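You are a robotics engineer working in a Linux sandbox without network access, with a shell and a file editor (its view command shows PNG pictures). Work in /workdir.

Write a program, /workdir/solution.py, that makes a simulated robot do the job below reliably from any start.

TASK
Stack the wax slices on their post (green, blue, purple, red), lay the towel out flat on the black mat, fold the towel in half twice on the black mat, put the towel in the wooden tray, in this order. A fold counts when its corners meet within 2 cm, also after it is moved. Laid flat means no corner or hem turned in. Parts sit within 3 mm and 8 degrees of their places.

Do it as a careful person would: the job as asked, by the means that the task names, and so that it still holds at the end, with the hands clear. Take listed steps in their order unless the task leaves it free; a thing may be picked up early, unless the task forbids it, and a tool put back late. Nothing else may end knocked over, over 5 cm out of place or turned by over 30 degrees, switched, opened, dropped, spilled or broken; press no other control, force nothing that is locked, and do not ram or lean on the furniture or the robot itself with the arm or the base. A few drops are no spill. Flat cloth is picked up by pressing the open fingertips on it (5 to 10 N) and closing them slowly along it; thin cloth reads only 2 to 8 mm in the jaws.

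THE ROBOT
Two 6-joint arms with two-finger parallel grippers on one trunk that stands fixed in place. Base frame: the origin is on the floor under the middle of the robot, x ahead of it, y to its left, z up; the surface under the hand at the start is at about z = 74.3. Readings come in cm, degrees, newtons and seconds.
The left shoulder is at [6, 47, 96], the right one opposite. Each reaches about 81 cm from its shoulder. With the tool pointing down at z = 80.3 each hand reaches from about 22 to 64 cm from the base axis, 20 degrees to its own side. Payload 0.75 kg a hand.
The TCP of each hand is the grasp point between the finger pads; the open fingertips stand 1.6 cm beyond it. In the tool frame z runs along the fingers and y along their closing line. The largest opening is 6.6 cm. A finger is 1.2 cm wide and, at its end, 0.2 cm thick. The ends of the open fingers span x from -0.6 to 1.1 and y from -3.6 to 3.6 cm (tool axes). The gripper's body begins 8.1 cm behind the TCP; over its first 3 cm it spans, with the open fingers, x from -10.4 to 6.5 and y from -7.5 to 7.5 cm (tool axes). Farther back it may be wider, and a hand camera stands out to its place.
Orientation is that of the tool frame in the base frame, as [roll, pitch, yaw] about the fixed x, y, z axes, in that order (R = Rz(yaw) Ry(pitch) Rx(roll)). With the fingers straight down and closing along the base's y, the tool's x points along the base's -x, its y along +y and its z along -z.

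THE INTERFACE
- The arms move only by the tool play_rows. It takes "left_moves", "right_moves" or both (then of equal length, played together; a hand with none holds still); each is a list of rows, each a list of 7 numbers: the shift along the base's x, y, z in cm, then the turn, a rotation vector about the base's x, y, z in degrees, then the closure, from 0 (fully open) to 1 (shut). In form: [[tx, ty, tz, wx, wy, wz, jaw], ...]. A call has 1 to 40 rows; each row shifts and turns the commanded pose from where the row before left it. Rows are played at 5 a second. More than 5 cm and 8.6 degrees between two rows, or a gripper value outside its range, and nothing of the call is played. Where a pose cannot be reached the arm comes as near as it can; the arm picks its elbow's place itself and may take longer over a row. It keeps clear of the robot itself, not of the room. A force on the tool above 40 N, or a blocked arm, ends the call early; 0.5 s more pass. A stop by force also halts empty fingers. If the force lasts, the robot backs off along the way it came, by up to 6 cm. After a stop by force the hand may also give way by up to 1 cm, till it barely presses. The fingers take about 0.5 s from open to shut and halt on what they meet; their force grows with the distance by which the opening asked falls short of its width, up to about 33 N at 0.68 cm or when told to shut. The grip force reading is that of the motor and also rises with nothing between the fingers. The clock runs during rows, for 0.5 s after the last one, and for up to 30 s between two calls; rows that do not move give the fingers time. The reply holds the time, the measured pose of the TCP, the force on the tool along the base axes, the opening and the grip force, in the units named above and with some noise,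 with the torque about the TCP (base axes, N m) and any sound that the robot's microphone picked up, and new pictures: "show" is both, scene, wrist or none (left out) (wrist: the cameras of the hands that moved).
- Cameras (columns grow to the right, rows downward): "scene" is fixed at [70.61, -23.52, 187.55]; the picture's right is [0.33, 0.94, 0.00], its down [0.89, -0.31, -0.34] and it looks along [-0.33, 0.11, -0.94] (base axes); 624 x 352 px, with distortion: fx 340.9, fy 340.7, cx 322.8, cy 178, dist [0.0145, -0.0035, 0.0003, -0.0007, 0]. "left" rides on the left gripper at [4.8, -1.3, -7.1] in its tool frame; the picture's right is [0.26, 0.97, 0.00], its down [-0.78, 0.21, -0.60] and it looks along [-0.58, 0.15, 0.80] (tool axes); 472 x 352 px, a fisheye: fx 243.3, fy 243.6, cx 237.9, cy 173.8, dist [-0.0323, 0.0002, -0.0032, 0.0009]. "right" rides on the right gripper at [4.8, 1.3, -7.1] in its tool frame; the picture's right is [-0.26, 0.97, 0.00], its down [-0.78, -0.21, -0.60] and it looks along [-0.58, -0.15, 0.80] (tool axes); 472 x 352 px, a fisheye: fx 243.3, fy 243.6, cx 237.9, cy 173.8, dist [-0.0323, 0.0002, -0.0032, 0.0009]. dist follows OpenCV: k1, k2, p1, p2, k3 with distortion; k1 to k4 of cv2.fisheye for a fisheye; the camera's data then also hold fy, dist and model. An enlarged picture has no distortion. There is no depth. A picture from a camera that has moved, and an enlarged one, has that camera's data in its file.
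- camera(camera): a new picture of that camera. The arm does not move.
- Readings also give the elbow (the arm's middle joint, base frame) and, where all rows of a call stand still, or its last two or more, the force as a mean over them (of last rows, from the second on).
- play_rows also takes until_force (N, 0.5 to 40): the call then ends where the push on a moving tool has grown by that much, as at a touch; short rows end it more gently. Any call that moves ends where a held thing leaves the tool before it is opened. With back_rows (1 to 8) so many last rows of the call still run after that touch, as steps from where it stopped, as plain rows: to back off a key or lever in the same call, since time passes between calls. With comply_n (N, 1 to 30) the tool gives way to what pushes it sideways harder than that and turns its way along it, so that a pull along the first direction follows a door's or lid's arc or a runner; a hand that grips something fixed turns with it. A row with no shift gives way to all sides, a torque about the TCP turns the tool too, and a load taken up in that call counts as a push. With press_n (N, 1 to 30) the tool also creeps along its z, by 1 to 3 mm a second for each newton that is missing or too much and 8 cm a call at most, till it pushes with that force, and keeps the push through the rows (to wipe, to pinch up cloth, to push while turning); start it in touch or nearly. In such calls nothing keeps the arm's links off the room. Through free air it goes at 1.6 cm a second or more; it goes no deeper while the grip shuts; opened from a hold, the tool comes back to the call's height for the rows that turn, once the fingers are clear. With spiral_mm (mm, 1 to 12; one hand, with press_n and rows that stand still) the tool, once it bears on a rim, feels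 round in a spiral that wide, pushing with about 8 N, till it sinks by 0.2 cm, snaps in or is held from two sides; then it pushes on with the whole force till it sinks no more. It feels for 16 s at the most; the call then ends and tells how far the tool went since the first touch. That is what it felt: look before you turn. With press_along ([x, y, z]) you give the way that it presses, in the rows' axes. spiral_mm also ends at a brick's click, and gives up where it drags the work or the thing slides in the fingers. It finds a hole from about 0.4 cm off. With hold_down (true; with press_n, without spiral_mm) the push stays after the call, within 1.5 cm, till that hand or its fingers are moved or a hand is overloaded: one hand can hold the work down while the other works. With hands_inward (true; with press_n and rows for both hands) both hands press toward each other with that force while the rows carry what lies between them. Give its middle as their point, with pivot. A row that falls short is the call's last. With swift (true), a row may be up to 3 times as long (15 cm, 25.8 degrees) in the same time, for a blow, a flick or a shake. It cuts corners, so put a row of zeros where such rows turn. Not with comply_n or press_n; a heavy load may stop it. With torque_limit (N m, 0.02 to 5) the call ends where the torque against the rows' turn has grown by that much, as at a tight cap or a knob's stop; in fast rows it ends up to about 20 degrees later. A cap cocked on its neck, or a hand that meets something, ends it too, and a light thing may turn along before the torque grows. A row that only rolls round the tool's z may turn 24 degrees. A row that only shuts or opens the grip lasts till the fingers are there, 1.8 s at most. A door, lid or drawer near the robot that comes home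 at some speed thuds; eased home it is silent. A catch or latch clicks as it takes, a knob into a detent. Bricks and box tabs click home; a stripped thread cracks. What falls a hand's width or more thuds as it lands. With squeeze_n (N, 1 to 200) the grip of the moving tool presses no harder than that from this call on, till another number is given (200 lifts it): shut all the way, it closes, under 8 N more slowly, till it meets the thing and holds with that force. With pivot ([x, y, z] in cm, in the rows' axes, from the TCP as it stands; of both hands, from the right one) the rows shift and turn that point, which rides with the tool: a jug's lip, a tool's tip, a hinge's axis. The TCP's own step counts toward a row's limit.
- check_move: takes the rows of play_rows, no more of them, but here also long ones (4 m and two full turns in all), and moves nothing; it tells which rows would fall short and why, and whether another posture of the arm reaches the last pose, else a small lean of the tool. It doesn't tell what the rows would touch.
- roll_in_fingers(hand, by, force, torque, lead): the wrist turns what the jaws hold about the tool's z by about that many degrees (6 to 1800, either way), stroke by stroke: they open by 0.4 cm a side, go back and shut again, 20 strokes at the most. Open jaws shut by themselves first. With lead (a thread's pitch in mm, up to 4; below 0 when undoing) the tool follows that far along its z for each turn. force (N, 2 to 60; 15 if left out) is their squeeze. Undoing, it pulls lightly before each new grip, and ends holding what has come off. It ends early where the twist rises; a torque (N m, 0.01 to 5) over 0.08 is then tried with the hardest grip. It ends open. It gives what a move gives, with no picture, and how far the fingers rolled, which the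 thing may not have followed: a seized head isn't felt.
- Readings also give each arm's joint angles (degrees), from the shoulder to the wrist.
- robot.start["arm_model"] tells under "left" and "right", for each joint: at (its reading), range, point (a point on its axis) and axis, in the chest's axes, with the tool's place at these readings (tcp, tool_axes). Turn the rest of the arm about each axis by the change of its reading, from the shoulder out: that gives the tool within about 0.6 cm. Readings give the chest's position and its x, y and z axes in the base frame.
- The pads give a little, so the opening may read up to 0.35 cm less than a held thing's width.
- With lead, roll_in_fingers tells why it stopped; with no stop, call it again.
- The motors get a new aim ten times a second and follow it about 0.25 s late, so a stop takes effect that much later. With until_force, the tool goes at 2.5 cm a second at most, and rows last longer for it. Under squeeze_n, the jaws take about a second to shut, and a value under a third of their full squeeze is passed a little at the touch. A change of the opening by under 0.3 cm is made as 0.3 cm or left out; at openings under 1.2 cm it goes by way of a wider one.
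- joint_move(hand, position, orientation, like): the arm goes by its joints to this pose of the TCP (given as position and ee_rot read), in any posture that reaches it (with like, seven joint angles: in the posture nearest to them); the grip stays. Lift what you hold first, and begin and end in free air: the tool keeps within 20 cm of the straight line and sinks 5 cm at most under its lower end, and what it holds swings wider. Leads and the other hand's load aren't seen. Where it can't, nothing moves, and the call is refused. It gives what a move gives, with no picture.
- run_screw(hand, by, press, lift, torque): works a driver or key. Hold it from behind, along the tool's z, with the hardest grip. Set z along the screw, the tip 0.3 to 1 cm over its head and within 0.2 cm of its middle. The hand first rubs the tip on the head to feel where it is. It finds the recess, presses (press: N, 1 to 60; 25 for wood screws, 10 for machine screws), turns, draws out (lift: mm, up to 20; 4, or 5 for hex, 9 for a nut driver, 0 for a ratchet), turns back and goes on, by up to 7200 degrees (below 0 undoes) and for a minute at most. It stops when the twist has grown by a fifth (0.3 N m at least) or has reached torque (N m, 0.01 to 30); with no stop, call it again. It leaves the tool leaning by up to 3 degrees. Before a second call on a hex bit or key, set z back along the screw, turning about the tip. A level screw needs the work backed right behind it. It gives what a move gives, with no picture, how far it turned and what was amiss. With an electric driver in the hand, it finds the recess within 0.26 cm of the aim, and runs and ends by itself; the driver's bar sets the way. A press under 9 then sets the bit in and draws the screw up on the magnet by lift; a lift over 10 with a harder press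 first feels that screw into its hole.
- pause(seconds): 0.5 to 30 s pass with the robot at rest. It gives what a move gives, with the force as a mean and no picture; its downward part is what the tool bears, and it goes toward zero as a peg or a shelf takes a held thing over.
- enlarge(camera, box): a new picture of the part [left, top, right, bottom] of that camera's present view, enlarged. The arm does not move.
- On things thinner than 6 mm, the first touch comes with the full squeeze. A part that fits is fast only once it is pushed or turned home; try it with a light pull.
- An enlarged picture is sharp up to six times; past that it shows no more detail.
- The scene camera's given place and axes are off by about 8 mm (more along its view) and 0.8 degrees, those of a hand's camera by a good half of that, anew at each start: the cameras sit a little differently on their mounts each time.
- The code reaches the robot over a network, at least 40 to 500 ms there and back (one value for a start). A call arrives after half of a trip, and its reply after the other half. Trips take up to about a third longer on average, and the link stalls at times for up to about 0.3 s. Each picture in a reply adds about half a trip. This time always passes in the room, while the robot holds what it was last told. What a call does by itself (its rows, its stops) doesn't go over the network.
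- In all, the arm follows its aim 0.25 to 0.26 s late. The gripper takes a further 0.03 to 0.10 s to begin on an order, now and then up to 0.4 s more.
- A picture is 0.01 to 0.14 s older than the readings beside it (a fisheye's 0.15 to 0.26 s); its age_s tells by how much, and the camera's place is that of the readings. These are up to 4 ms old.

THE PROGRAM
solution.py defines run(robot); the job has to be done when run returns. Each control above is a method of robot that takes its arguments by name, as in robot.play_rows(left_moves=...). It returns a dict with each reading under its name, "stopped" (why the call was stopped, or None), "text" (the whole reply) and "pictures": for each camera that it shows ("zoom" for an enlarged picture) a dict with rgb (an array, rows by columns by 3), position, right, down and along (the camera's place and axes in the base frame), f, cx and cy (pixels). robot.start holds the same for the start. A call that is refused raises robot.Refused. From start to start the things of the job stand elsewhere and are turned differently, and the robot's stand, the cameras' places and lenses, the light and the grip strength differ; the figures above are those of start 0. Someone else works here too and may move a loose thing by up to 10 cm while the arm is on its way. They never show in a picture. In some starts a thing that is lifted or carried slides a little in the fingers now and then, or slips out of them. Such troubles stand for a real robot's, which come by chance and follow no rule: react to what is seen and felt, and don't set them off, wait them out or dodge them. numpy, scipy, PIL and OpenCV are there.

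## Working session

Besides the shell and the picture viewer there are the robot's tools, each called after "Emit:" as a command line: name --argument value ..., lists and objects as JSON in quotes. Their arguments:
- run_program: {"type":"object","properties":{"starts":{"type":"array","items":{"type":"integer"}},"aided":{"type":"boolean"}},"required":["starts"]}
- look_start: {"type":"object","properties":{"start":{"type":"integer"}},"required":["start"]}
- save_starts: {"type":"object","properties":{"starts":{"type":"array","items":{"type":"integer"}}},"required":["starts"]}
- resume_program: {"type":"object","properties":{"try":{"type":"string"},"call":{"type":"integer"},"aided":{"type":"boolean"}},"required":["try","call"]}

Start 0 reads:
time_s: 0.0
left_position: [40.13, 37.27, 104.5]
left_ee_rot: [179.6, -1.1, 179.9]
left_wrist_force: [0.3, 0.6, -0.6]
left_torque: [-0.01, -0.01, -0.04]
left_opening: 6.59
left_gripper_force: 0.1
left_joint angles: [15.9, 0.0, 0.0, 93.0, 0.0, 88.3, 15.8]
left_elbow: [11.71, 45.39, 126.02]
right_position: [35.05, 0.41, 95.63]
right_ee_rot: [-178.8, -0.8, -179.5]
right_wrist_force: [-0.3, -1.1, -0.2]
right_torque: [0.04, -0.01, 0.02]
right_opening: 6.59
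right_gripper_force: 0.0
right_joint angles: [58.5, 48.3, 0.0, 33.9, 0.1, 99.3, 57.9]
right_elbow: [19.78, -24.49, 111.49]
chest position: [-0.01, 0.0, 96.02]
chest axes: [[1.0, 0.0, 0.0], [0.0, 1.0, 0.0], [0.0, 0.0, 1.0]]
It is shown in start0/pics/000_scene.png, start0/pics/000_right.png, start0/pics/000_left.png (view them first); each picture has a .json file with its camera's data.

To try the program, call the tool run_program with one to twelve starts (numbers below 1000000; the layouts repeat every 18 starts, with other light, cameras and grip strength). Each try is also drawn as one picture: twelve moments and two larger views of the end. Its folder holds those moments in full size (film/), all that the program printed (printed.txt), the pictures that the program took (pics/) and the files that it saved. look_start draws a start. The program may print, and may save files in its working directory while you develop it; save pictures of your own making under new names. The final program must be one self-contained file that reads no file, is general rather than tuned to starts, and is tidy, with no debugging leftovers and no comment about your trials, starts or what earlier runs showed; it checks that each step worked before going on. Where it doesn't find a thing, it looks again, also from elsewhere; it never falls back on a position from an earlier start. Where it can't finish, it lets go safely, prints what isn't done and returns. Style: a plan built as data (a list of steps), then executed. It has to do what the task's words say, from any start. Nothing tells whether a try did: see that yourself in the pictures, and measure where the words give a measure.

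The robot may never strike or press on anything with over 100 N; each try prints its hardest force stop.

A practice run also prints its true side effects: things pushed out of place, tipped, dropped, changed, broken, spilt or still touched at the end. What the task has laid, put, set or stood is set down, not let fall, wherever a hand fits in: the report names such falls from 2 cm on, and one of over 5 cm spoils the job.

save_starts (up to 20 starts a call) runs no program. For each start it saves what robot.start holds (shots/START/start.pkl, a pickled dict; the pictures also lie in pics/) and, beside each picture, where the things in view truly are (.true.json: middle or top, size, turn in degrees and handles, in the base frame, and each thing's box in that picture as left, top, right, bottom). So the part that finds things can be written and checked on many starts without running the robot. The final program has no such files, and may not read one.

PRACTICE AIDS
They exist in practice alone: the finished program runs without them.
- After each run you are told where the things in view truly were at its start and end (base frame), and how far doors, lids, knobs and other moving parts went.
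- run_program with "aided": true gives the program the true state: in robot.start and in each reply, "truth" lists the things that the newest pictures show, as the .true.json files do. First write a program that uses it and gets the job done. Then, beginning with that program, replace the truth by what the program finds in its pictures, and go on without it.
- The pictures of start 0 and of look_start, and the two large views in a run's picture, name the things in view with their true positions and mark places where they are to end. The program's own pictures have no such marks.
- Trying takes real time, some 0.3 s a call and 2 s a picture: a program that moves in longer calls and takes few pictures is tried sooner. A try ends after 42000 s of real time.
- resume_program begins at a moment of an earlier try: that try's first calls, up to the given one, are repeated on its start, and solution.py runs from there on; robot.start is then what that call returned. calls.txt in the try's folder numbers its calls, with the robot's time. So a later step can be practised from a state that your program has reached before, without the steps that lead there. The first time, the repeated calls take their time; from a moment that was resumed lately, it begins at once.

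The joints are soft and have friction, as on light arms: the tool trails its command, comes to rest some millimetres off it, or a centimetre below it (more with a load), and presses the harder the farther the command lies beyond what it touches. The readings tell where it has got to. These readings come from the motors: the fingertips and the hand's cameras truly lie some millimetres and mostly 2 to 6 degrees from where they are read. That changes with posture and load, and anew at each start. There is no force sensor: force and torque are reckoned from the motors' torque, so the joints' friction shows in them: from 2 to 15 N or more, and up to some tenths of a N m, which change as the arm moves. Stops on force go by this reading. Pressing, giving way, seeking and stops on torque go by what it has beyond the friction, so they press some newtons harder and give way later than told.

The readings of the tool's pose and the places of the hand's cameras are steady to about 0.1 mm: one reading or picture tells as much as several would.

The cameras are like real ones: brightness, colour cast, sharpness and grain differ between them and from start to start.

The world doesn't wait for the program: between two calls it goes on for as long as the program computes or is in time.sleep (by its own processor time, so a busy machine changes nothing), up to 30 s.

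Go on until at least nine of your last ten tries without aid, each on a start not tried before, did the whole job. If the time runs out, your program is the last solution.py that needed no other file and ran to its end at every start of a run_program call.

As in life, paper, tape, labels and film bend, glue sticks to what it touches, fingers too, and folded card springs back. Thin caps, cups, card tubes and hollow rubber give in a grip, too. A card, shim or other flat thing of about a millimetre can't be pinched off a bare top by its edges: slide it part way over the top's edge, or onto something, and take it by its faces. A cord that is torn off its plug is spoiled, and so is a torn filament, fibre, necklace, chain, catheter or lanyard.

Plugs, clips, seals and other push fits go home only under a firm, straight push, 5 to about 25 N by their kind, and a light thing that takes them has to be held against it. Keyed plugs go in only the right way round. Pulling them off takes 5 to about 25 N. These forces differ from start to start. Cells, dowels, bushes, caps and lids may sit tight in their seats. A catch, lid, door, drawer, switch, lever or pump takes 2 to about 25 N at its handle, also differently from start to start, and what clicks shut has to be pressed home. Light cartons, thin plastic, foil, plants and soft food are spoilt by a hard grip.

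```bash
cd /workdir; ls -laR . | head -50; cat start0/pics/*.json; nproc; free -g; python3 -c "import cv2, numpy, scipy; print(cv2.__version__, numpy.__version__, scipy.__version__)"; python3 --version
```

```text
.:
total 16
drwxr-xr-x  4 agent agent 4096 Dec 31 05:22 .
drwxr-xr-x 22 root  root  4096 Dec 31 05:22 ..
drwxr-xr-x  2 agent agent 4096 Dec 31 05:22 pics
drwxr-xr-x  3 agent agent 4096 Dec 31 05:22 start0

./pics:
total 8
drwxr-xr-x 2 agent agent 4096 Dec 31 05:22 .
drwxr-xr-x 4 agent agent 4096 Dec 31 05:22 ..

./start0:
total 12
drwxr-xr-x 3 agent agent 4096 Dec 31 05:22 .
drwxr-xr-x 4 agent agent 4096 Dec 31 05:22 ..
drwxr-xr-x 2 agent agent 4096 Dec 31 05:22 pics

./start0/pics:
total 744
drwxr-xr-x 2 agent agent   4096 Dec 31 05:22 .
drwxr-xr-x 3 agent agent   4096 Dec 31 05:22 ..
-rw-r--r-- 1 agent agent    273 Jan  1  1970 000_left.json
-rw-r--r-- 1 agent agent 216999 Jan  1  1970 000_left.png
-rw-r--r-- 1 agent agent    273 Jan  1  1970 000_right.json
-rw-r--r-- 1 agent agent 206302 Jan  1  1970 000_right.png
-rw-r--r-- 1 agent agent    274 Jan  1  1970 000_scene.json
-rw-r--r-- 1 agent agent 314019 Jan  1  1970 000_scene.png
{"position": [35.52, 35.93, 111.67], "right": [-0.2525, 0.9675, 0.0119], "down": [0.7876, 0.1984, 0.5832], "along": [0.5619, 0.1566, -0.8122], "f": 243.3, "cx": 237.9, "cy": 173.8, "fy": 243.6, "dist": [-0.0323, 0.0002, -0.0032, 0.0009], "model": "fisheye", "age_s": 0.176}{"position": [30.44, 1.78, 102.81], "right": [0.2489, 0.9683, -0.0225], "down": [0.7854, -0.1881, 0.5898], "along": [0.5669, -0.1645, -0.8072], "f": 243.3, "cx": 237.9, "cy": 173.8, "fy": 243.6, "dist": [-0.0323, 0.0002, -0.0032, 0.0009], "model": "fisheye", "age_s": 0.22}{"position": [70.61, -23.52, 187.55], "right": [0.3271, 0.945, 0.0], "down": [0.8872, -0.3071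, -0.3442], "along": [-0.3253, 0.1126, -0.9389], "f": 340.9, "cx": 322.8, "cy": 178.0, "fy": 340.7, "dist": [0.0145, -0.0035, 0.0003, -0.0007, 0], "model": "radial", "age_s": 0.097}2
               total        used        free      shared  buff/cache   available
Mem:               3           0           3           0           0           3
Swap:              0           0           0
4.12.0 2.3.5 1.16.1
Python 3.13.15
```

View /workdir/start0/pics/000_scene.png

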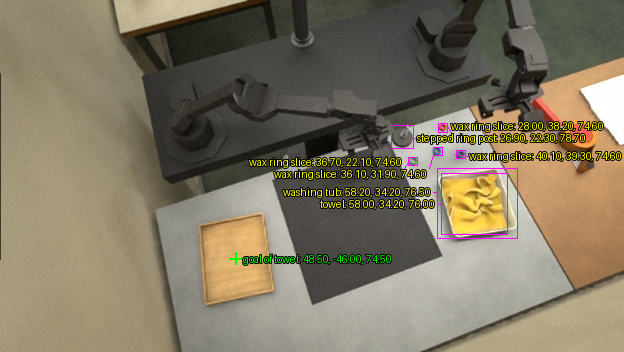

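View /workdir/start0/pics/000_right.png

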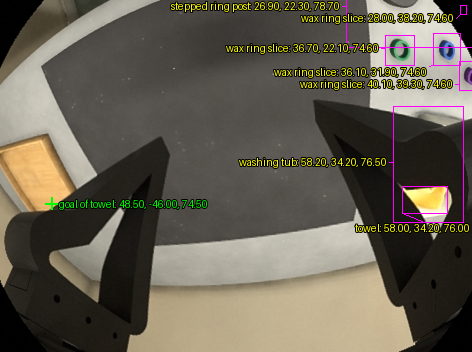

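View /workdir/start0/pics/000_left.png

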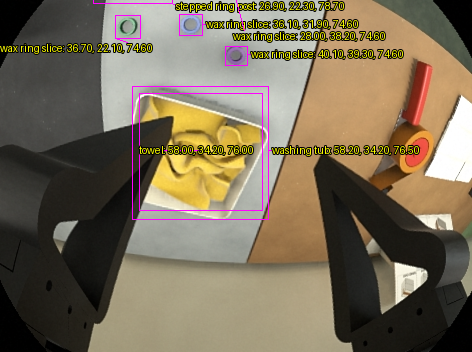

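Emit:
save_starts --starts '[0,1,2,3,4,5,6,7,8,9,10,11,12,13,14,15,16,17]'

```text
shots/0: start.pkl, pics/000_scene.true.json, pics/000_right.true.json, pics/000_left.true.json
shots/1: start.pkl, pics/000_scene.true.json, pics/000_right.true.json, pics/000_left.true.json
shots/2: start.pkl, pics/000_scene.true.json, pics/000_right.true.json, pics/000_left.true.json
shots/3: start.pkl, pics/000_scene.true.json, pics/000_right.true.json, pics/000_left.true.json
shots/4: start.pkl, pics/000_scene.true.json, pics/000_right.true.json, pics/000_left.true.json
shots/5: start.pkl, pics/000_scene.true.json, pics/000_right.true.json, pics/000_left.true.json
shots/6: start.pkl, pics/000_scene.true.json, pics/000_right.true.json, pics/000_left.true.json
shots/7: start.pkl, pics/000_scene.true.json, pics/000_right.true.json, pics/000_left.true.json
shots/8: start.pkl, pics/000_scene.true.json, pics/000_right.true.json, pics/000_left.true.json
shots/9: start.pkl, pics/000_scene.true.json, pics/000_right.true.json, pics/000_left.true.json
shots/10: start.pkl, pics/000_scene.true.json, pics/000_right.true.json, pics/000_left.true.json
shots/11: start.pkl, pics/000_scene.true.json, pics/000_right.true.json, pics/000_left.true.json
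shots/12: start.pkl, pics/000_scene.true.json, pics/000_right.true.json, pics/000_left.true.json
shots/13: start.pkl, pics/000_scene.true.json, pics/000_right.true.json, pics/000_left.true.json
shots/14: start.pkl, pics/000_scene.true.json, pics/000_right.true.json, pics/000_left.true.json
shots/15: start.pkl, pics/000_scene.true.json, pics/000_right.true.json, pics/000_left.true.json
shots/16: start.pkl, pics/000_scene.true.json, pics/000_right.true.json, pics/000_left.true.json
shots/17: start.pkl, pics/000_scene.true.json, pics/000_right.true.json, pics/000_left.true.json
```

```bash
cd /workdir; ls shots/0 shots/0/pics; cat shots/0/pics/000_scene.true.json; echo; python3 -c "
import pickle
d=pickle.load(open('shots/0/start.pkl','rb'))
for k,v in d.items():
    if k=='pictures':
        for c,p in v.items(): print(c,{a:(b if a!='rgb' else b.shape) for a,b in p.items()})
    else: print(k,':',v)
"
```

```text
shots/0:
pics
start.pkl

shots/0/pics:
000_left.json
000_left.png
000_left.true.json
000_right.json
000_right.png
000_right.true.json
000_scene.json
000_scene.png
000_scene.true.json
{"time_s": 0.0, "things": [{"name": "stepped ring post", "centre": [26.9, 22.3, 78.7], "size": [7.6, 7.6, 9.5], "yaw": 158.0, "tilt": 0, "foot_top_z": [74.0, 83.5], "box": [391, 125, 413, 148]}, {"name": "wax ring slice", "centre": [36.7, 22.1, 74.6], "size": [2.9, 2.9, 1.2], "yaw": -35.0, "tilt": 0, "foot_top_z": [74.0, 75.2], "box": [408, 157, 417, 165]}, {"name": "wax ring slice", "centre": [36.1, 31.9, 74.6], "size": [2.9, 2.9, 1.2], "yaw": -65.0, "tilt": 0, "foot_top_z": [74.0, 75.2], "box": [433, 147, 442, 155]}, {"name": "wax ring slice", "centre": [40.1, 39.3, 74.6], "size": [2.9, 2.9, 1.2], "yaw": 171.0, "tilt": 0, "foot_top_z": [74.0, 75.2], "box": [456, 150, 465, 158]}, {"name":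 "wax ring slice", "centre": [28.0, 38.2, 74.6], "size": [2.9, 2.9, 1.2], "yaw": -97.0, "tilt": 0, "foot_top_z": [74.0, 75.2], "box": [438, 123, 447, 132]}, {"name": "towel", "centre": [58.0, 34.2, 76.0], "corners": [[47.1, 27.7, 76.9], [65.0, 23.1, 76.5], [69.0, 41.7, 74.7], [50.5, 45.0, 76.5]], "top_z": 79.6, "own_corners": [[52.7, 45.3, 78.3], [48.8, 29.0, 79.6], [64.9, 23.2, 78.2], [69.0, 41.7, 74.7]], "lies_open": 0.38, "box": [441, 173, 507, 234]}, {"name": "black mat", "top": [48.5, -5.0, 74.3], "size": [44.6, 43.6], "yaw": -90.0}, {"name": "wooden tray", "top": [48.5, -46.0, 74.5], "size": [20.0, 24.0], "yaw": -98.0}, {"name": "washing tub", "centre": [58.2, 34.2, 76.5], "size": [21.0, 21.0, 5.0], "yaw": -101.0, "tilt": 0, "foot_top_z": [74.0, 79.0], "box": [437, 168, 517, 238]}]}
stopped : None
text : time_s: 0.0
left_position: [40.13, 37.27, 104.5]
left_ee_rot: [179.6, -1.1, 179.9]
left_wrist_force: [0.3, 0.6, -0.6]
left_torque: [-0.01, -0.01, -0.04]
left_opening: 6.59
left_gripper_force: 0.1
left_joint angles: [15.9, 0.0, 0.0, 93.0, 0.0, 88.3, 15.8]
left_elbow: [11.71, 45.39, 126.02]
right_position: [35.05, 0.41, 95.63]
right_ee_rot: [-178.8, -0.8, -179.5]
right_wrist_force: [-0.3, -1.1, -0.2]
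right_torque: [0.04, -0.01, 0.02]
right_opening: 6.59
right_gripper_force: 0.0
right_joint angles: [58.5, 48.3, 0.0, 33.9, 0.1, 99.3, 57.9]
right_elbow: [19.78, -24.49, 111.49]
chest position: [-0.01, 0.0, 96.02]
chest axes: [[1.0, 0.0, 0.0], [0.0, 1.0, 0.0], [0.0, 0.0, 1.0]]
time_s : 0.0
left_position : [40.13, 37.27, 104.5]
left_ee_rot : [179.6, -1.1, 179.9]
left_wrist_force : [0.3, 0.6, -0.6]
left_torque : [-0.01, -0.01, -0.04]
left_opening : 6.59
left_gripper_force : 0.1
left_joint angles : [15.9, 0.0, 0.0, 93.0, 0.0, 88.3, 15.8]
left_elbow : [11.71, 45.39, 126.02]
right_position : [35.05, 0.41, 95.63]
right_ee_rot : [-178.8, -0.8, -179.5]
right_wrist_force : [-0.3, -1.1, -0.2]
right_torque : [0.04, -0.01, 0.02]
right_opening : 6.59
right_gripper_force : 0.0
right_joint angles : [58.5, 48.3, 0.0, 33.9, 0.1, 99.3, 57.9]
right_elbow : [19.78, -24.49, 111.49]
chest position : [-0.01, 0.0, 96.02]
chest axes : [[1.0, 0.0, 0.0], [0.0, 1.0, 0.0], [0.0, 0.0, 1.0]]
scene {'position': array([ 70.61, -23.52, 187.55]), 'right': array([0.3271, 0.945 , 0.    ]), 'down': array([ 0.8872, -0.3071, -0.3442]), 'along': array([-0.3253,  0.1126, -0.9389]), 'f': 340.9, 'cx': 322.8, 'cy': 178.0, 'fy': 340.7, 'dist': array([ 0.0145, -0.0035,  0.0003, -0.0007,  0.    ]), 'model': 'radial', 'age_s': 0.097, 'rgb': (352, 624, 3)}
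right {'position': array([ 30.44,   1.78, 102.81]), 'right': array([ 0.2489,  0.9683, -0.0225]), 'down': array([ 0.7854, -0.1881,  0.5898]), 'along': array([ 0.5669, -0.1645, -0.8072]), 'f': 243.3, 'cx': 237.9, 'cy': 173.8, 'fy': 243.6, 'dist': array([-0.0323,  0.0002, -0.0032,  0.0009]), 'model': 'fisheye', 'age_s': 0.22, 'rgb': (352, 472, 3)}
left {'position': array([ 35.52,  35.93, 111.67]), 'right': array([-0.2525,  0.9675,  0.0119]), 'down': array([0.7876, 0.1984, 0.5832]), 'along': array([ 0.5619,  0.1566, -0.8122]), 'f': 243.3, 'cx': 237.9, 'cy': 173.8, 'fy': 243.6, 'dist': array([-0.0323,  0.0002, -0.0032,  0.0009]), 'model': 'fisheye', 'age_s': 0.176, 'rgb': (352, 472, 3)}
arm_model : {'left': {'at': [15.92, -0.04, 0.0, 92.97, -0.03, 88.28, 15.77], 'range': [[-175.0, 175.0], [-104.0, 70.0], [0.0, 0.0], [2.0, 178.0], [-175.0, 175.0], [-105.0, 126.0], [-175.0, 175.0]], 'point': [[6.0, 47.0, -4.8], [6.0, 47.0, 0.0], [6.0, 47.0, 0.0], [11.7, 45.37, 30.0], [30.91, 39.89, 28.98], [40.52, 37.15, 28.47], [40.3, 37.22, 18.0]], 'axis': [[0.0, 0.0, -1.0], [0.2744, 0.9616, 0.0], [0.0, 0.0, 0.0], [0.2744, 0.9616, 0.0], [-0.9604, 0.274, 0.0511], [0.2744, 0.9616, 0.0005], [0.0202, -0.0063, 0.9998]], 'slides': [False, False, False, False, False, False, False], 'tcp': [40.12, 37.28, 8.5], 'tool_axes': [[-0.9998, 0.0018, 0.0194], [0.002, 1.0, 0.0062], [-0.0194, 0.0063, -0.9998]]}, 'right': {'at': [58.46, 48.31, 0.0, 33.87, 0.1, 99.29, 57.91], 'range': [[-175.0, 175.0], [-104.0, 70.0], [0.0, 0.0], [2.0, 178.0], [-175.0, 175.0], [-105.0, 126.0], [-175.0, 175.0]], 'point': [[6.0, -47.0, -4.81], [6.0, -47.0, 0.0], [6.0, -47.0, 0.0], [19.79, -24.53, 15.51], [30.15, -7.64, 18.23], [35.33, 0.8, 19.59], [35.18, 0.58, 9.12]], 'axis': [[0.0, 0.0, 1.0], [-0.8523, 0.523, 0.0], [0.0, 0.0, 0.0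], [-0.8523, 0.523, 0.0], [0.5182, 0.8444, 0.1362], [-0.8524, 0.5228, 0.0018], [-0.0149, -0.0208, -0.9997]], 'slides': [False, False, False, False, False, False, False], 'tcp': [35.04, 0.38, -0.37], 'tool_axes': [[-0.9999, -0.0091, 0.0143], [-0.0094, 0.9997, -0.0207], [-0.0141, -0.0208, -0.9997]]}}
```

```bash
cd /workdir; mkdir -p dev; python3 -c "
import pickle,numpy as np,cv2
ims=[pickle.load(open(f'shots/{i}/start.pkl','rb'))['pictures']['scene']['rgb'] for i in range(18)]
for k in range(2):
    m=np.vstack([np.hstack(ims[k*9+r*3:k*9+r*3+3]) for r in range(3)])
    cv2.imwrite(f'dev/m{k}.png',m[...,::-1])
"
```

```text
(no output)
```

View /workdir/dev/m0.png

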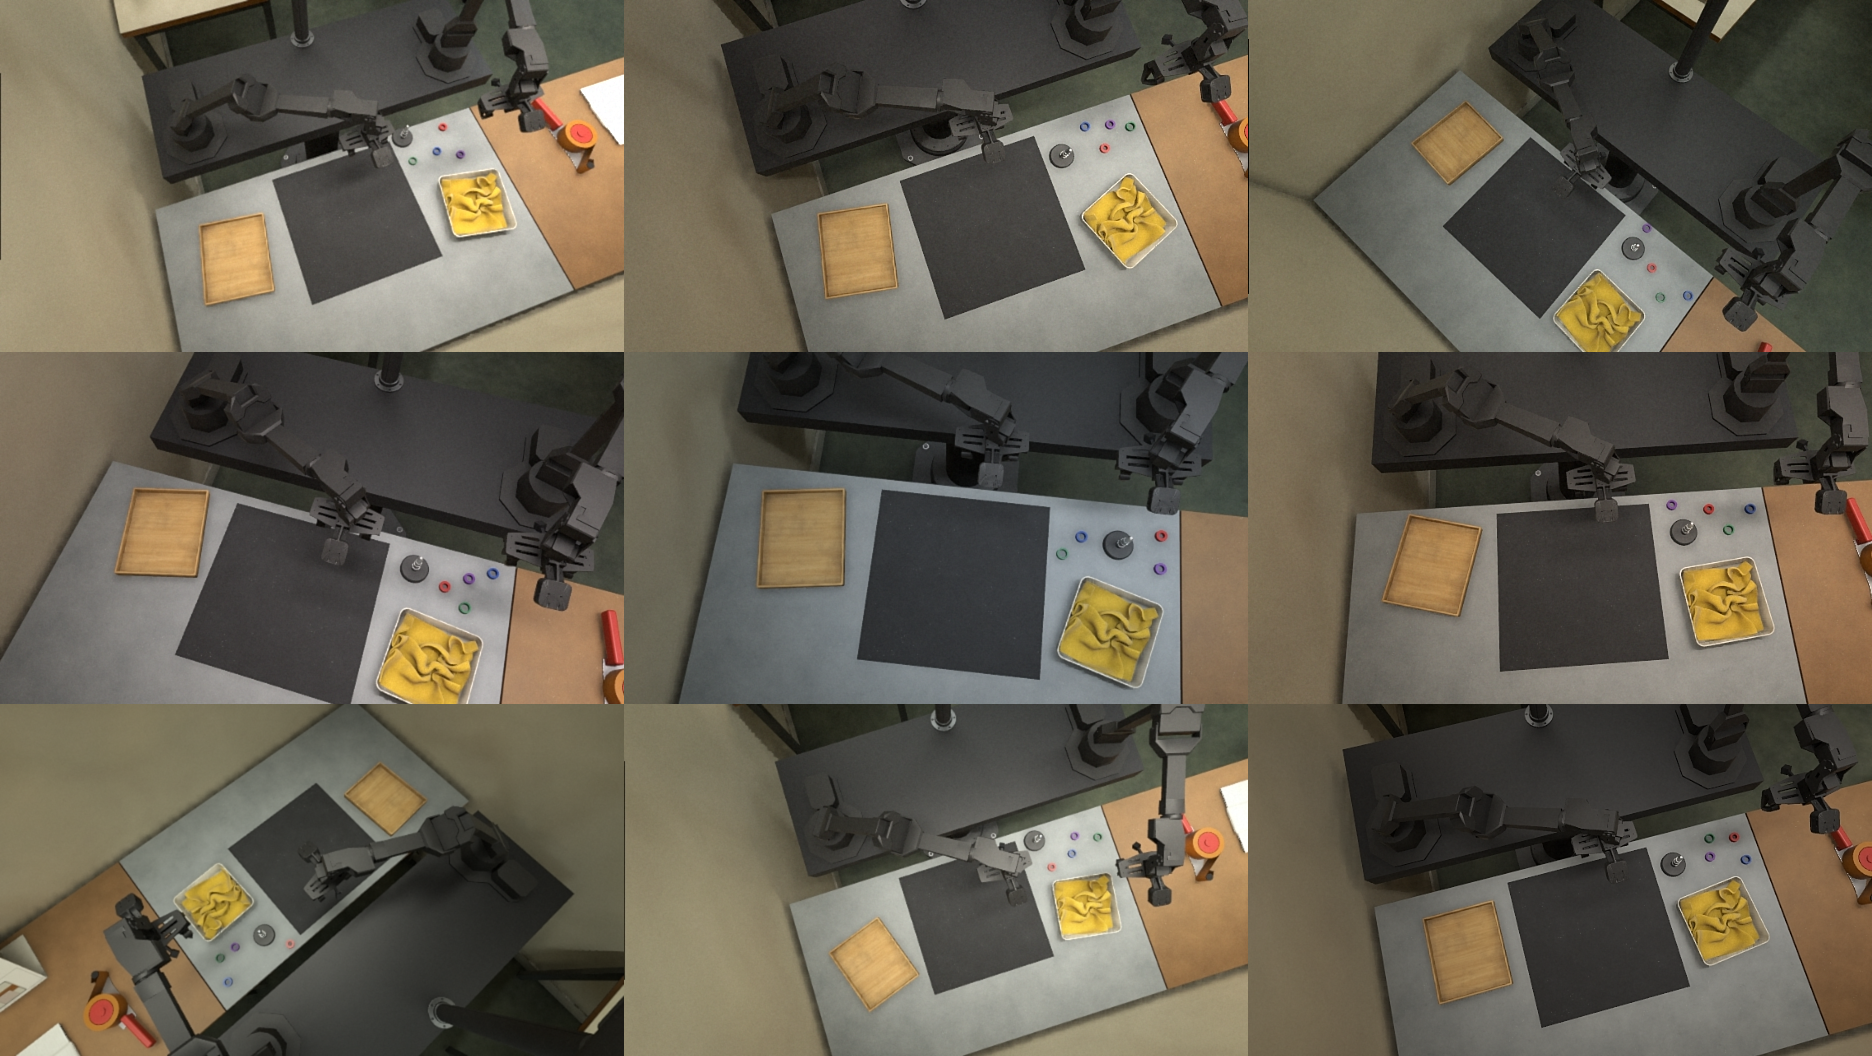

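View /workdir/dev/m1.png

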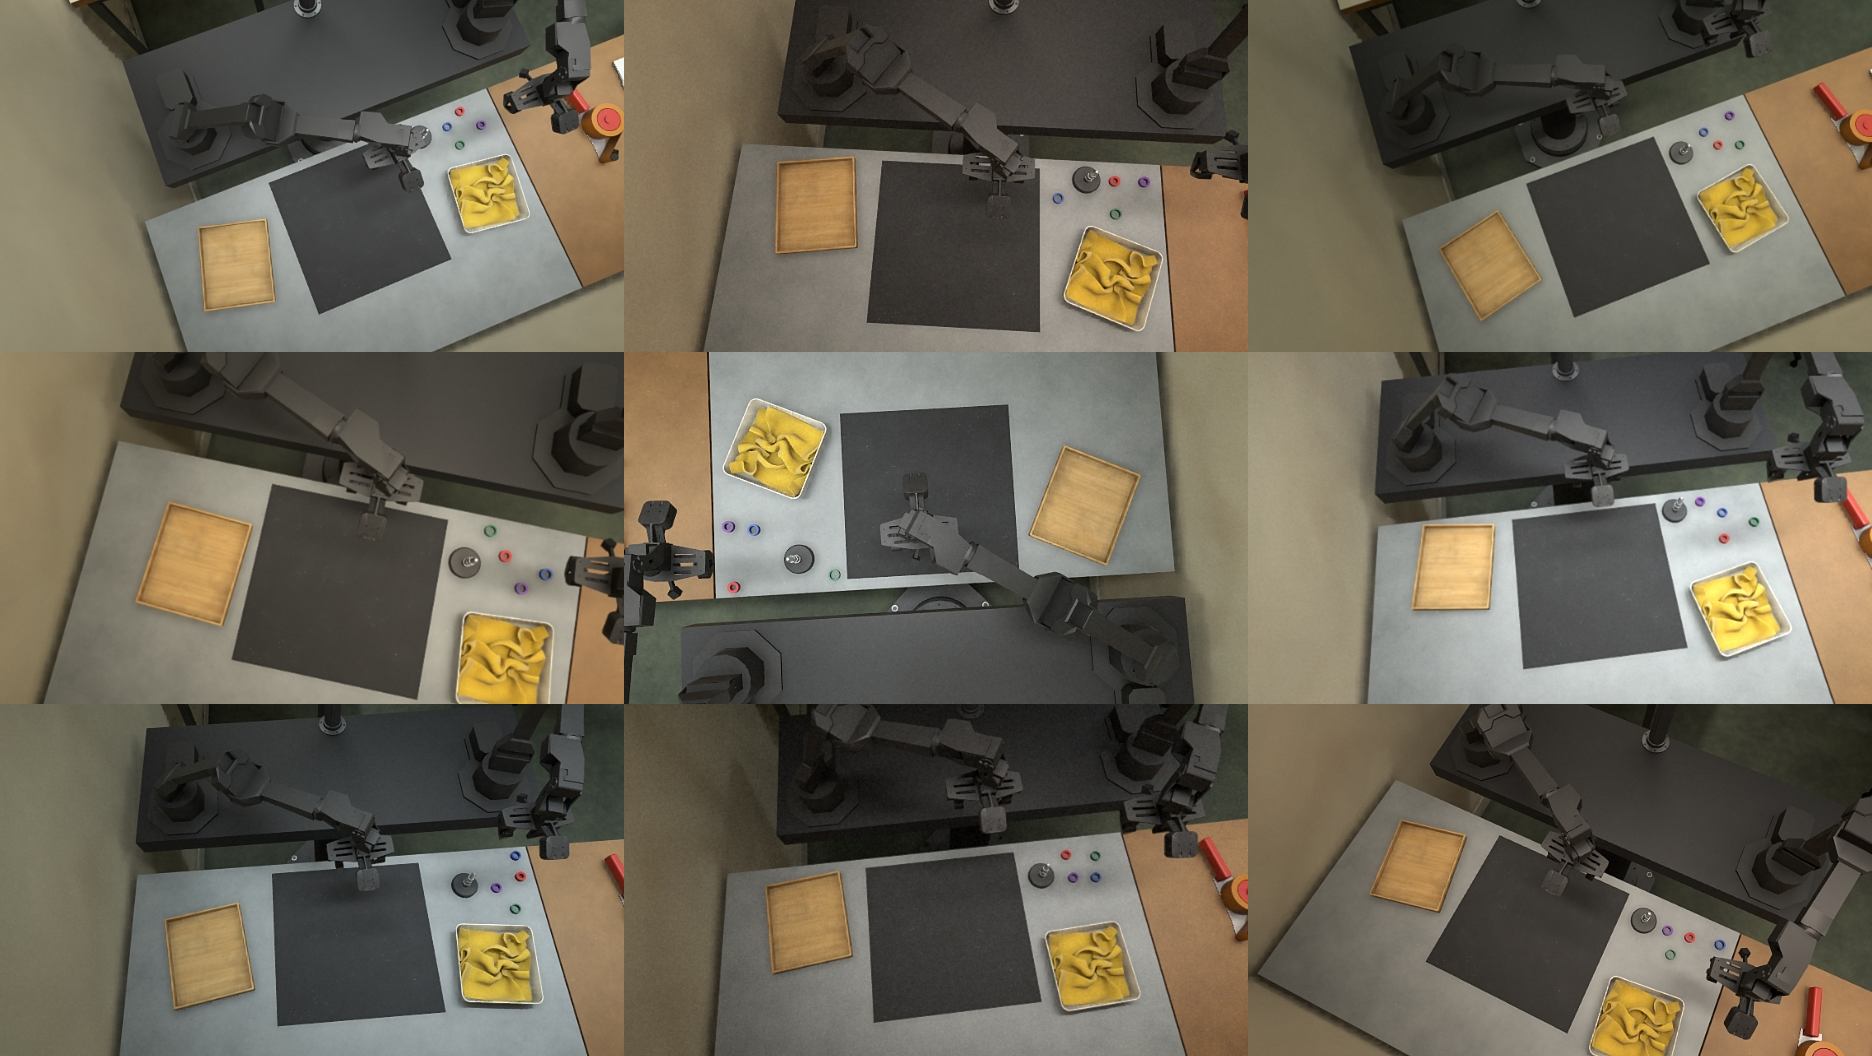

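```bash
cd /workdir; python3 -c "
import json,pickle
for i in range(18):
    t=json.load(open(f'shots/{i}/pics/000_scene.true.json'))
    d=pickle.load(open(f'shots/{i}/start.pkl','rb'))
    print('==',i,d['left_position'],d['right_position'],d['chest position'],d['pictures']['scene']['position'],d['pictures']['scene']['f'])
    for o in t['things']:
        print('  ',o['name'],o.get('centre',o.get('top')),o.get('size'),o.get('yaw'),o.get('foot_top_z',''),o.get('lies_open',''),o.get('top_z',''))
" | cut -c1-150 | head -100
```

```text
== 0 [40.13, 37.27, 104.5] [35.05, 0.41, 95.63] [-0.01, 0.0, 96.02] [ 70.61 -23.52 187.55] 340.9
   stepped ring post [26.9, 22.3, 78.7] [7.6, 7.6, 9.5] 158.0 [74.0, 83.5]  
   wax ring slice [36.7, 22.1, 74.6] [2.9, 2.9, 1.2] -35.0 [74.0, 75.2]  
   wax ring slice [36.1, 31.9, 74.6] [2.9, 2.9, 1.2] -65.0 [74.0, 75.2]  
   wax ring slice [40.1, 39.3, 74.6] [2.9, 2.9, 1.2] 171.0 [74.0, 75.2]  
   wax ring slice [28.0, 38.2, 74.6] [2.9, 2.9, 1.2] -97.0 [74.0, 75.2]  
   towel [58.0, 34.2, 76.0] None None  0.38 79.6
   black mat [48.5, -5.0, 74.3] [44.6, 43.6] -90.0   
   wooden tray [48.5, -46.0, 74.5] [20.0, 24.0] -98.0   
   washing tub [58.2, 34.2, 76.5] [21.0, 21.0, 5.0] -101.0 [74.0, 79.0]  
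== 1 [33.44, 45.23, 108.31] [28.49, 2.47, 95.65] [0.0, 0.01, 96.0] [ 52.81 -13.32 194.13] 385.0
   stepped ring post [40.6, 28.2, 78.7] [7.6, 7.6, 9.5] 93.0 [74.0, 83.5]  
   wax ring slice [38.7, 52.4, 74.6] [2.9, 2.9, 1.2] 159.0 [74.0, 75.2]  
   wax ring slice [34.0, 38.8, 74.6] [2.9, 2.9, 1.2] -140.0 [74.0, 75.2]  
   wax ring slice [35.9, 46.5, 74.6] [2.9, 2.9, 1.2] 55.0 [74.0, 75.2]  
   wax ring slice [42.6, 42.0, 74.6] [2.9, 2.9, 1.2] 164.0 [74.0, 75.2]  
   towel [65.2, 38.6, 76.0] None None  0.38 79.6
   black mat [53.5, 0.0, 74.3] [44.6, 43.6] -90.0   
   wooden tray [47.7, -40.9, 74.5] [20.0, 24.0] -100.0   
== 2 [35.72, 45.66, 108.98] [35.0, 1.7, 95.65] [0.01, -0.01, 96.0] [ 61.46  19.45 192.19] 347.5
   stepped ring post [38.9, 26.3, 78.7] [7.6, 7.6, 9.5] 0.0 [74.0, 83.5]  
   wax ring slice [45.3, 42.4, 74.6] [2.9, 2.9, 1.2] 171.0 [74.0, 75.2]  
   wax ring slice [39.1, 48.8, 74.6] [2.9, 2.9, 1.2] 129.0 [74.0, 75.2]  
   wax ring slice [30.4, 25.7, 74.6] [2.9, 2.9, 1.2] -126.0 [74.0, 75.2]  
   wax ring slice [39.8, 34.8, 74.6] [2.9, 2.9, 1.2] 164.0 [74.0, 75.2]  
   towel [62.5, 30.8, 76.0] None None  0.38 79.6
   black mat [53.5, -5.0, 74.3] [44.6, 43.6] -90.0   
   wooden tray [50.4, -45.8, 74.5] [20.0, 24.0] -95.0   
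== 3 [35.67, 38.43, 103.06] [35.08, 1.52, 95.6] [-0.01, 0.0, 95.99] [ 72.68   6.81 186.36] 431.6
   stepped ring post [32.0, 20.3, 78.7] [7.6, 7.6, 9.5] -123.0 [74.0, 83.5]  
   wax ring slice [38.8, 35.0, 74.6] [2.9, 2.9, 1.2] -143.0 [74.0, 75.2]  
   wax ring slice [27.4, 40.8, 74.6] [2.9, 2.9, 1.2] -116.0 [74.0, 75.2]  
   wax ring slice [30.6, 34.8, 74.6] [2.9, 2.9, 1.2] -62.0 [74.0, 75.2]  
   wax ring slice [34.6, 29.0, 74.6] [2.9, 2.9, 1.2] 113.0 [74.0, 75.2]  
   towel [55.2, 28.1, 76.0] None None  0.38 79.6
   black mat [48.5, -10.0, 74.3] [44.6, 43.6] -90.0   
   wooden tray [40.7, -48.4, 74.5] [20.0, 24.0] -76.0   
   washing tub [55.4, 28.1, 76.5] [21.0, 21.0, 5.0] -97.0 [74.0, 79.0]  
== 4 [31.43, 35.51, 101.16] [28.45, 2.86, 95.66] [-0.01, -0.0, 96.0] [ 67.86  -2.03 191.82] 466.7
   stepped ring post [40.0, 40.4, 78.7] [7.6, 7.6, 9.5] -20.0 [74.0, 83.5]  
   wax ring slice [43.8, 26.2, 74.6] [2.9, 2.9, 1.2] 172.0 [74.0, 75.2]  
   wax ring slice [38.8, 30.9, 74.6] [2.9, 2.9, 1.2] 81.0 [74.0, 75.2]  
   wax ring slice [45.0, 51.4, 74.6] [2.9, 2.9, 1.2] 156.0 [74.0, 75.2]  
   wax ring slice [36.3, 51.6, 74.6] [2.9, 2.9, 1.2] -17.0 [74.0, 75.2]  
   towel [61.9, 37.8, 76.0] None None  0.38 79.6
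   black mat [53.5, 0.0, 74.3] [44.6, 43.6] -90.0   
   wooden tray [46.9, -40.7, 74.5] [20.0, 24.0] -82.0   
   washing tub [62.1, 37.8, 76.5] [21.0, 21.0, 5.0] -106.0 [74.0, 79.0]  
== 5 [37.69, 44.61, 101.92] [35.06, 0.35, 95.56] [-0.02, -0.01, 96.0] [ 70.25  -8.72 191.34] 415.7
   stepped ring post [41.0, 26.3, 78.7] [7.6, 7.6, 9.5] -98.0 [74.0, 83.5]  
   wax ring slice [41.2, 39.4, 74.6] [2.9, 2.9, 1.2] 124.0 [74.0, 75.2]  
   wax ring slice [35.3, 46.8, 74.6] [2.9, 2.9, 1.2] -45.0 [74.0, 75.2]  
   wax ring slice [32.5, 24.1, 74.6] [2.9, 2.9, 1.2] -74.0 [74.0, 75.2]  
   wax ring slice [34.5, 34.7, 74.6] [2.9, 2.9, 1.2] -5.0 [74.0, 75.2]  
   towel [61.3, 33.6, 76.0] None None  0.38 79.6
   black mat [53.5, -5.0, 74.3] [44.6, 43.6] -90.0   
   wooden tray [45.5, -45.1, 74.5] [20.0, 24.0] -105.0   
   washing tub [61.5, 33.7, 76.5] [21.0, 21.0, 5.0] -84.0 [74.0, 79.0]  
== 6 [40.04, 43.0, 107.18] [28.53, 2.02, 95.54] [0.01, -0.01, 96.0] [  9.45  20.78 186.25] 315.4
   stepped ring post [34.8, 27.1, 78.7] [7.6, 7.6, 9.5] -86.0 [74.0, 83.5]  
   wax ring slice [38.7, 43.4, 74.6] [2.9, 2.9, 1.2] 118.0 [74.0, 75.2]  
   wax ring slice [30.4, 45.9, 74.6] [2.9, 2.9, 1.2] -50.0 [74.0, 75.2]  
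   wax ring slice [38.3, 37.3, 74.6] [2.9, 2.9, 1.2] 42.0 [74.0, 75.2]  
   wax ring slice [26.5, 22.1, 74.6] [2.9, 2.9, 1.2] 29.0 [74.0, 75.2]  
   towel [54.8, 32.9, 76.0] None None  0.38 79.6
   black mat [48.5, -5.0, 74.3] [44.6, 43.6] -90.0   
   wooden tray [46.3, -43.2, 74.5] [20.0, 24.0] -86.0   
   washing tub [55.0, 32.9, 76.5] [21.0, 21.0, 5.0] -88.0 [74.0, 79.0]  
== 7 [46.92, 36.9, 98.18] [35.12, 0.48, 95.6] [0.0, -0.0, 95.99] [ 43.03 -17.59 199.75] 343.8
   stepped ring post [28.7, 19.0, 78.7] [7.6, 7.6, 9.5] -78.0 [74.0, 83.5]  
   wax ring slice [34.4, 41.5, 74.6] [2.9, 2.9, 1.2] 149.0 [74.0, 75.2]  
   wax ring slice [37.3, 30.6, 74.6] [2.9, 2.9, 1.2] -170.0 [74.0, 75.2]  
   wax ring slice [31.5, 33.7, 74.6] [2.9, 2.9, 1.2] -9.0 [74.0, 75.2]  
   wax ring slice [39.8, 22.0, 74.6] [2.9, 2.9, 1.2] -68.0 [74.0, 75.2]  
   towel [56.2, 27.8, 76.0] None None  0.38 79.6
   black mat [48.5, -10.0, 74.3] [44.6, 43.6] -90.0   
   wooden tray [53.3, -49.6, 74.5] [20.0, 24.0] -71.0   
   washing tub [56.4, 27.8, 76.5] [21.0, 21.0, 5.0] -99.0 [74.0, 79.0]  
   red tape gun [44.9, 73.5, 76.9] [30.7, 12.5, 5.8] 10.0 [74.0, 79.8]  
== 8 [31.1, 48.45, 103.53] [28.17, 5.27, 95.52] [0.02, 0.01, 96.0] [ 53.11  -9.88 191.68] 382.0
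   stepped ring post [34.1, 28.8, 78.7] [7.6, 7.6, 9.5] -85.0 [74.0, 83.5]  
   wax ring slice [28.9, 42.5, 74.6] [2.9, 2.9, 1.2] 179.0 [74.0, 75.2]  
   wax ring slice [38.4, 51.4, 74.6] [2.9, 2.9, 1.2] 84.0 [74.0, 75.2]  
   wax ring slice [34.7, 40.7, 74.6] [2.9, 2.9, 1.2] -142.0 [74.0, 75.2]  
   wax ring slice [30.6, 50.2, 74.6] [2.9, 2.9, 1.2] 107.0 [74.0, 75.2]  
   towel [54.2, 36.4, 76.0] None None  0.38 79.6
   black mat [48.5, 0.0, 74.3] [44.6, 43.6] -90.0   
   wooden tray [43.8, -38.3, 74.5] [20.0, 24.0] -90.0   
   washing tub [54.4, 36.4, 76.5] [21.0, 21.0, 5.0] -83.0 [74.0, 79.0]  
== 9 [35.15, 37.25, 101.11] [35.04, 0.89, 95.64] [0.01, -0.02, 95.99] [ 47.03 -22.7  194.85] 371.9
   stepped ring post [30.8, 18.9, 78.7] [7.6, 7.6, 9.5] -132.0 [74.0, 83.5]  
   wax ring slice [38.1, 30.1, 74.6] [2.9, 2.9, 1.2] -156.0 [74.0, 75.2]  
   wax ring slice [30.9, 28.8, 74.6] [2.9, 2.9, 1.2] 58.0 [74.0, 75.2]  
   wax ring slice [34.5, 39.4, 74.6] [2.9, 2.9, 1.2] 14.0 [74.0, 75.2]  
   wax ring slice [27.7, 34.8, 74.6] [2.9, 2.9, 1.2] 117.0 [74.0, 75.2]  
   towel [55.3, 30.0, 76.0] None None  0.38 79.6
   black mat [48.5, -10.0, 74.3] [44.6, 43.6] -90.0   
   wooden tray [46.7, -50.5, 74.5] [20.0, 24.0] -104.0   
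   washing tub [55.5, 30.0, 76.5] [21.0, 21.0, 5.0] -98.0 [74.0, 79.0]  
== 10 [35.5, 40.37, 107.23] [35.02, -2.48, 95.64] [0.01, 0.01, 96.0] [ 60.6  -12.03 190.9 ] 424.5
```

```bash
cd /workdir; python3 -c "
import json,pickle
for i in range(18):
    t=json.load(open(f'shots/{i}/pics/000_scene.true.json'))
    s=f'{i}: '
    for o in t['things']:
        n=o['name']
        if n=='towel': s+=' own'+str(o['own_corners'])
        elif i>=10: s+=' '+n.split()[-1]+str(o.get('centre',o.get('top'))[:2])+(str(o['yaw']) if n[-1] in 'yb' else '')
    print(s)
"
cat > solution.py <<'E'
import numpy as np, json
def run(robot):
    print(robot.start.get('truth'))
    print([m for m in dir(robot) if not m.startswith('_')])
    for box in ([425,160,529,245],[385,115,425,155],[400,115,480,175]):
        r=robot.enlarge(camera='scene',box=box)
        p=r['pictures']['zoom']
        print({k:(v if k!='rgb' else v.shape) for k,v in p.items()}, r['text'])
    r=robot.play_rows(left_moves=[[-2,-2,-2,0,0,0,0]]*6,show='both')
    print(r['text'])
    for box in ([120,60,360,240],[150,0,270,90]):
        r=robot.enlarge(camera='left',box=box)
        p=r['pictures']['zoom']
        print({k:(v if k!='rgb' else v.shape) for k,v in p.items()})
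    print(r.get('truth'))
    r=robot.check_move(left_moves=[[60,-2,-2,0,0,0,0]])
    print(r)
E
```

```text
0:  own[[52.7, 45.3, 78.3], [48.8, 29.0, 79.6], [64.9, 23.2, 78.2], [69.0, 41.7, 74.7]]
1:  own[[54.7, 45.0, 78.3], [60.4, 29.2, 79.6], [77.0, 33.1, 78.2], [70.4, 50.8, 74.7]]
2:  own[[55.5, 40.9, 78.3], [54.2, 24.2, 79.6], [70.9, 20.9, 78.2], [72.3, 39.8, 74.7]]
3:  own[[49.0, 38.8, 78.3], [46.4, 22.2, 79.6], [62.8, 17.6, 78.2], [65.6, 36.4, 74.7]]
4:  own[[57.5, 49.3, 78.3], [52.3, 33.4, 79.6], [67.8, 26.2, 78.2], [73.5, 44.3, 74.7]]
5:  own[[52.9, 42.6, 78.3], [54.1, 25.9, 79.6], [71.1, 25.1, 78.2], [69.7, 44.0, 74.7]]
6:  own[[47.0, 42.4, 78.3], [47.1, 25.6, 79.6], [64.0, 23.7, 78.2], [63.8, 42.7, 74.7]]
7:  own[[50.4, 38.6, 78.3], [47.3, 22.1, 79.6], [63.6, 17.0, 78.2], [66.9, 35.7, 74.7]]
8:  own[[45.7, 45.3, 78.3], [47.1, 28.6, 79.6], [64.2, 28.0, 78.2], [62.4, 46.9, 74.7]]
9:  own[[49.2, 40.7, 78.3], [46.4, 24.2, 79.6], [62.8, 19.4, 78.2], [65.8, 38.1, 74.7]]
10:  post[29.3, 25.4] slice[38.6, 33.2] slice[34.9, 17.5] slice[29.0, 41.6] slice[29.2, 33.3] own[[51.7, 42.1, 78.3], [45.6, 26.5, 79.6], [60.7, 18.5, 78.2], [67.4, 36.2, 74.7]] mat[48.5, -10.0] tray[40.3, -49.1]-82.0 tub[55.6, 30.3]-109.0
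11:  post[45.0, 28.4] slice[49.3, 47.6] slice[41.1, 38.4] slice[38.9, 48.8] slice[46.8, 40.9] own[[59.1, 45.9, 78.3], [60.8, 29.3, 79.6], [77.9, 29.1, 78.2], [75.7, 47.9, 74.7]] mat[58.5, 0.0] tray[56.5, -41.0]-77.0
12:  post[36.3, 28.0] slice[27.2, 33.0] slice[35.0, 47.9] slice[39.7, 42.5] slice[32.7, 37.5] own[[49.4, 48.9, 78.3], [50.0, 32.2, 79.6], [66.9, 30.7, 78.2], [66.2, 49.6, 74.7]] mat[48.5, 0.0] tray[49.8, -36.2]-94.0 tub[57.7, 39.6]-86.0
13:  post[32.4, 34.6] slice[27.8, 25.7] slice[40.7, 46.0] slice[41.9, 52.5] slice[26.1, 51.6] own[[57.9, 50.4, 78.3], [50.5, 35.3, 79.6], [64.9, 26.1, 78.2], [73.0, 43.2, 74.7]] mat[48.5, 0.0] tray[42.2, -40.5]-115.0 tub[60.8, 38.3]-114.0
14:  post[30.1, 27.7] slice[36.7, 51.0] slice[32.5, 42.2] slice[28.0, 36.3] slice[40.9, 40.5] own[[52.5, 45.6, 78.3], [55.4, 29.1, 79.6], [72.5, 30.1, 78.2], [69.0, 48.7, 74.7]] mat[48.5, 0.0] tray[39.5, -39.7]-97.0 tub[62.0, 37.6]-78.0
15:  post[35.2, 34.8] slice[43.6, 48.1] slice[26.7, 52.5] slice[36.7, 44.1] slice[33.7, 52.2] own[[52.7, 48.1, 78.3], [50.3, 31.5, 79.6], [66.8, 27.1, 78.2], [69.3, 45.9, 74.7]] mat[48.5, 0.0] tray[49.9, -40.8]-81.0 tub[59.2, 37.5]-96.0
16:  post[35.2, 14.2] slice[30.7, 31.7] slice[37.5, 30.2] slice[36.8, 23.6] slice[29.4, 23.0] own[[54.7, 30.8, 78.3], [54.8, 14.1, 79.6], [71.7, 12.2, 78.2], [71.5, 31.1, 74.7]] mat[48.5, -15.0] tray[41.0, -54.2]-84.0 tub[62.7, 21.3]-88.0
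17:  post[32.5, 19.4] slice[38.5, 30.2] slice[29.6, 42.2] slice[32.3, 26.9] slice[31.4, 33.5] own[[52.1, 37.2, 78.3], [53.3, 20.5, 79.6], [70.3, 19.7, 78.2], [68.8, 38.6, 74.7]] mat[48.5, -10.0] tray[46.2, -49.3]-79.0 tub[60.7, 28.3]-84.0 gun[44.9, 73.5]
```

Emit:
run_program --starts '[0]' --aided true

```text
start 0: the program ran to its end; ended at 4 s after 7 calls; force stops 0; side effects: none; picture: runs/002_start0/film.png
truly, at the start (base frame, cm): stepped ring post middle [26.9, 22.3, 78.7], turned 158.0 degrees; wax ring slice middle [36.7, 22.1, 74.6], turned -35.0 degrees; wax ring slice middle [36.1, 31.9, 74.6], turned -65.0 degrees; wax ring slice middle [40.1, 39.3, 74.6], turned 171.0 degrees; wax ring slice middle [28.0, 38.2, 74.6], turned -97.0 degrees; towel middle [58.0, 34.2, 76.0], its own corners [[52.7, 45.3, 78.3], [48.8, 29.0, 79.6], [64.9, 23.2, 78.2], [69.0, 41.7, 74.7]], 38% lying open; black mat top [48.5, -5.0, 74.3], turned -90.0 degrees; wooden tray top [48.5, -46.0, 74.5], turned -98.0 degrees; washing tub middle [58.2, 34.2, 76.5], turned -101.0 degrees
truly, at the end (base frame, cm): stepped ring post middle [26.9, 22.3, 78.7], turned 158.0 degrees; wax ring slice middle [36.7, 22.1, 74.6], turned -35.0 degrees; wax ring slice middle [36.1, 31.9, 74.6], turned -65.0 degrees; wax ring slice middle [40.1, 39.3, 74.6], turned 171.0 degrees; wax ring slice middle [28.0, 38.2, 74.6], turned -97.0 degrees; towel middle [58.0, 34.2, 76.0], its own corners [[52.7, 45.3, 78.3], [48.8, 29.0, 79.6], [64.9, 23.2, 78.2], [69.0, 41.7, 74.7]], 38% lying open; black mat top [48.5, -5.0, 74.3], turned -90.0 degrees; wooden tray top [48.5, -46.0, 74.5], turned -98.0 degrees; washing tub middle [58.2, 34.2, 76.5], turned -101.0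 degrees
_z': [74.0, 75.2]}, {'name': 'wax ring slice', 'centre': [40.1, 39.3, 74.6], 'size': [2.9, 2.9, 1.2], 'yaw': 171.0, 'tilt': 0, 'foot_top_z': [74.0, 75.2]}, {'name': 'wax ring slice', 'centre': [28.0, 38.2, 74.6], 'size': [2.9, 2.9, 1.2], 'yaw': -97.0, 'tilt': 0, 'foot_top_z': [74.0, 75.2]}, {'name': 'towel', 'centre': [58.0, 34.2, 76.0], 'corners': [[47.1, 27.7, 76.9], [65.0, 23.1, 76.5], [69.0, 41.7, 74.7], [50.5, 45.0, 76.5]], 'top_z': 79.6, 'own_corners': [[52.7, 45.3, 78.3], [48.8, 29.0, 79.6], [64.9, 23.2, 78.2], [69.0, 41.7, 74.7]], 'lies_open': 0.38}, {'name': 'black mat', 'top': [48.5, -5.0, 74.3], 'size': [44.6, 43.6], 'yaw': -90.0}, {'name': 'wooden tray', 'top': [48.5, -46.0, 74.5], 'size': [20.0, 24.0], 'yaw': -98.0}, {'name': 'washing tub', 'centre': [58.2, 34.2, 76.5], 'size': [21.0, 21.0, 5.0], 'yaw': -101.0, 'tilt': 0, 'foot_top_z': [74.0, 79.0]}]
{'stopped': None, 'text': 'left hand would fall short: row 1 (row 1: the arm is stretched; short by 28.5 cm and 0.0 degrees; no clear posture reaches the last pose from here)', 'left hand would fall short': 'row 1 (row 1: the arm is stretched; short by 28.5 cm and 0.0 degrees; no clear posture reaches the last pose from here)', 'truth': [{'name': 'stepped ring post', 'centre': [26.9, 22.3, 78.7], 'size': [7.6, 7.6, 9.5], 'yaw': 158.0, 'tilt': 0, 'foot_top_z': [74.0, 83.5]}, {'name': 'wax ring slice', 'centre': [36.7, 22.1, 74.6], 'size': [2.9, 2.9, 1.2], 'yaw': -35.0, 'tilt': 0, 'foot_top_z': [74.0, 75.2]}, {'name': 'wax ring slice', 'centre': [36.1, 31.9, 74.6], 'size': [2.9, 2.9, 1.2], 'yaw': -65.0, 'tilt': 0, 'foot_top_z': [74.0, 75.2]}, {'name': 'wax ring slice', 'centre': [40.1, 39.3, 74.6], 'size': [2.9, 2.9, 1.2], 'yaw': 171.0, 'tilt': 0, 'foot_top_z': [74.0, 75.2]}, {'name': 'wax ring slice', 'centre':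 [28.0, 38.2, 74.6], 'size': [2.9, 2.9, 1.2], 'yaw': -97.0, 'tilt': 0, 'foot_top_z': [74.0, 75.2]}, {'name': 'towel', 'centre': [58.0, 34.2, 76.0], 'corners': [[47.1, 27.7, 76.9], [65.0, 23.1, 76.5], [69.0, 41.7, 74.7], [50.5, 45.0, 76.5]], 'top_z': 79.6, 'own_corners': [[52.7, 45.3, 78.3], [48.8, 29.0, 79.6], [64.9, 23.2, 78.2], [69.0, 41.7, 74.7]], 'lies_open': 0.38}, {'name': 'black mat', 'top': [48.5, -5.0, 74.3], 'size': [44.6, 43.6], 'yaw': -90.0}, {'name': 'wooden tray', 'top': [48.5, -46.0, 74.5], 'size': [20.0, 24.0], 'yaw': -98.0}, {'name': 'washing tub', 'centre': [58.2, 34.2, 76.5], 'size': [21.0, 21.0, 5.0], 'yaw': -101.0, 'tilt': 0, 'foot_top_z': [74.0, 79.0]}], 'pictures': {}}
```

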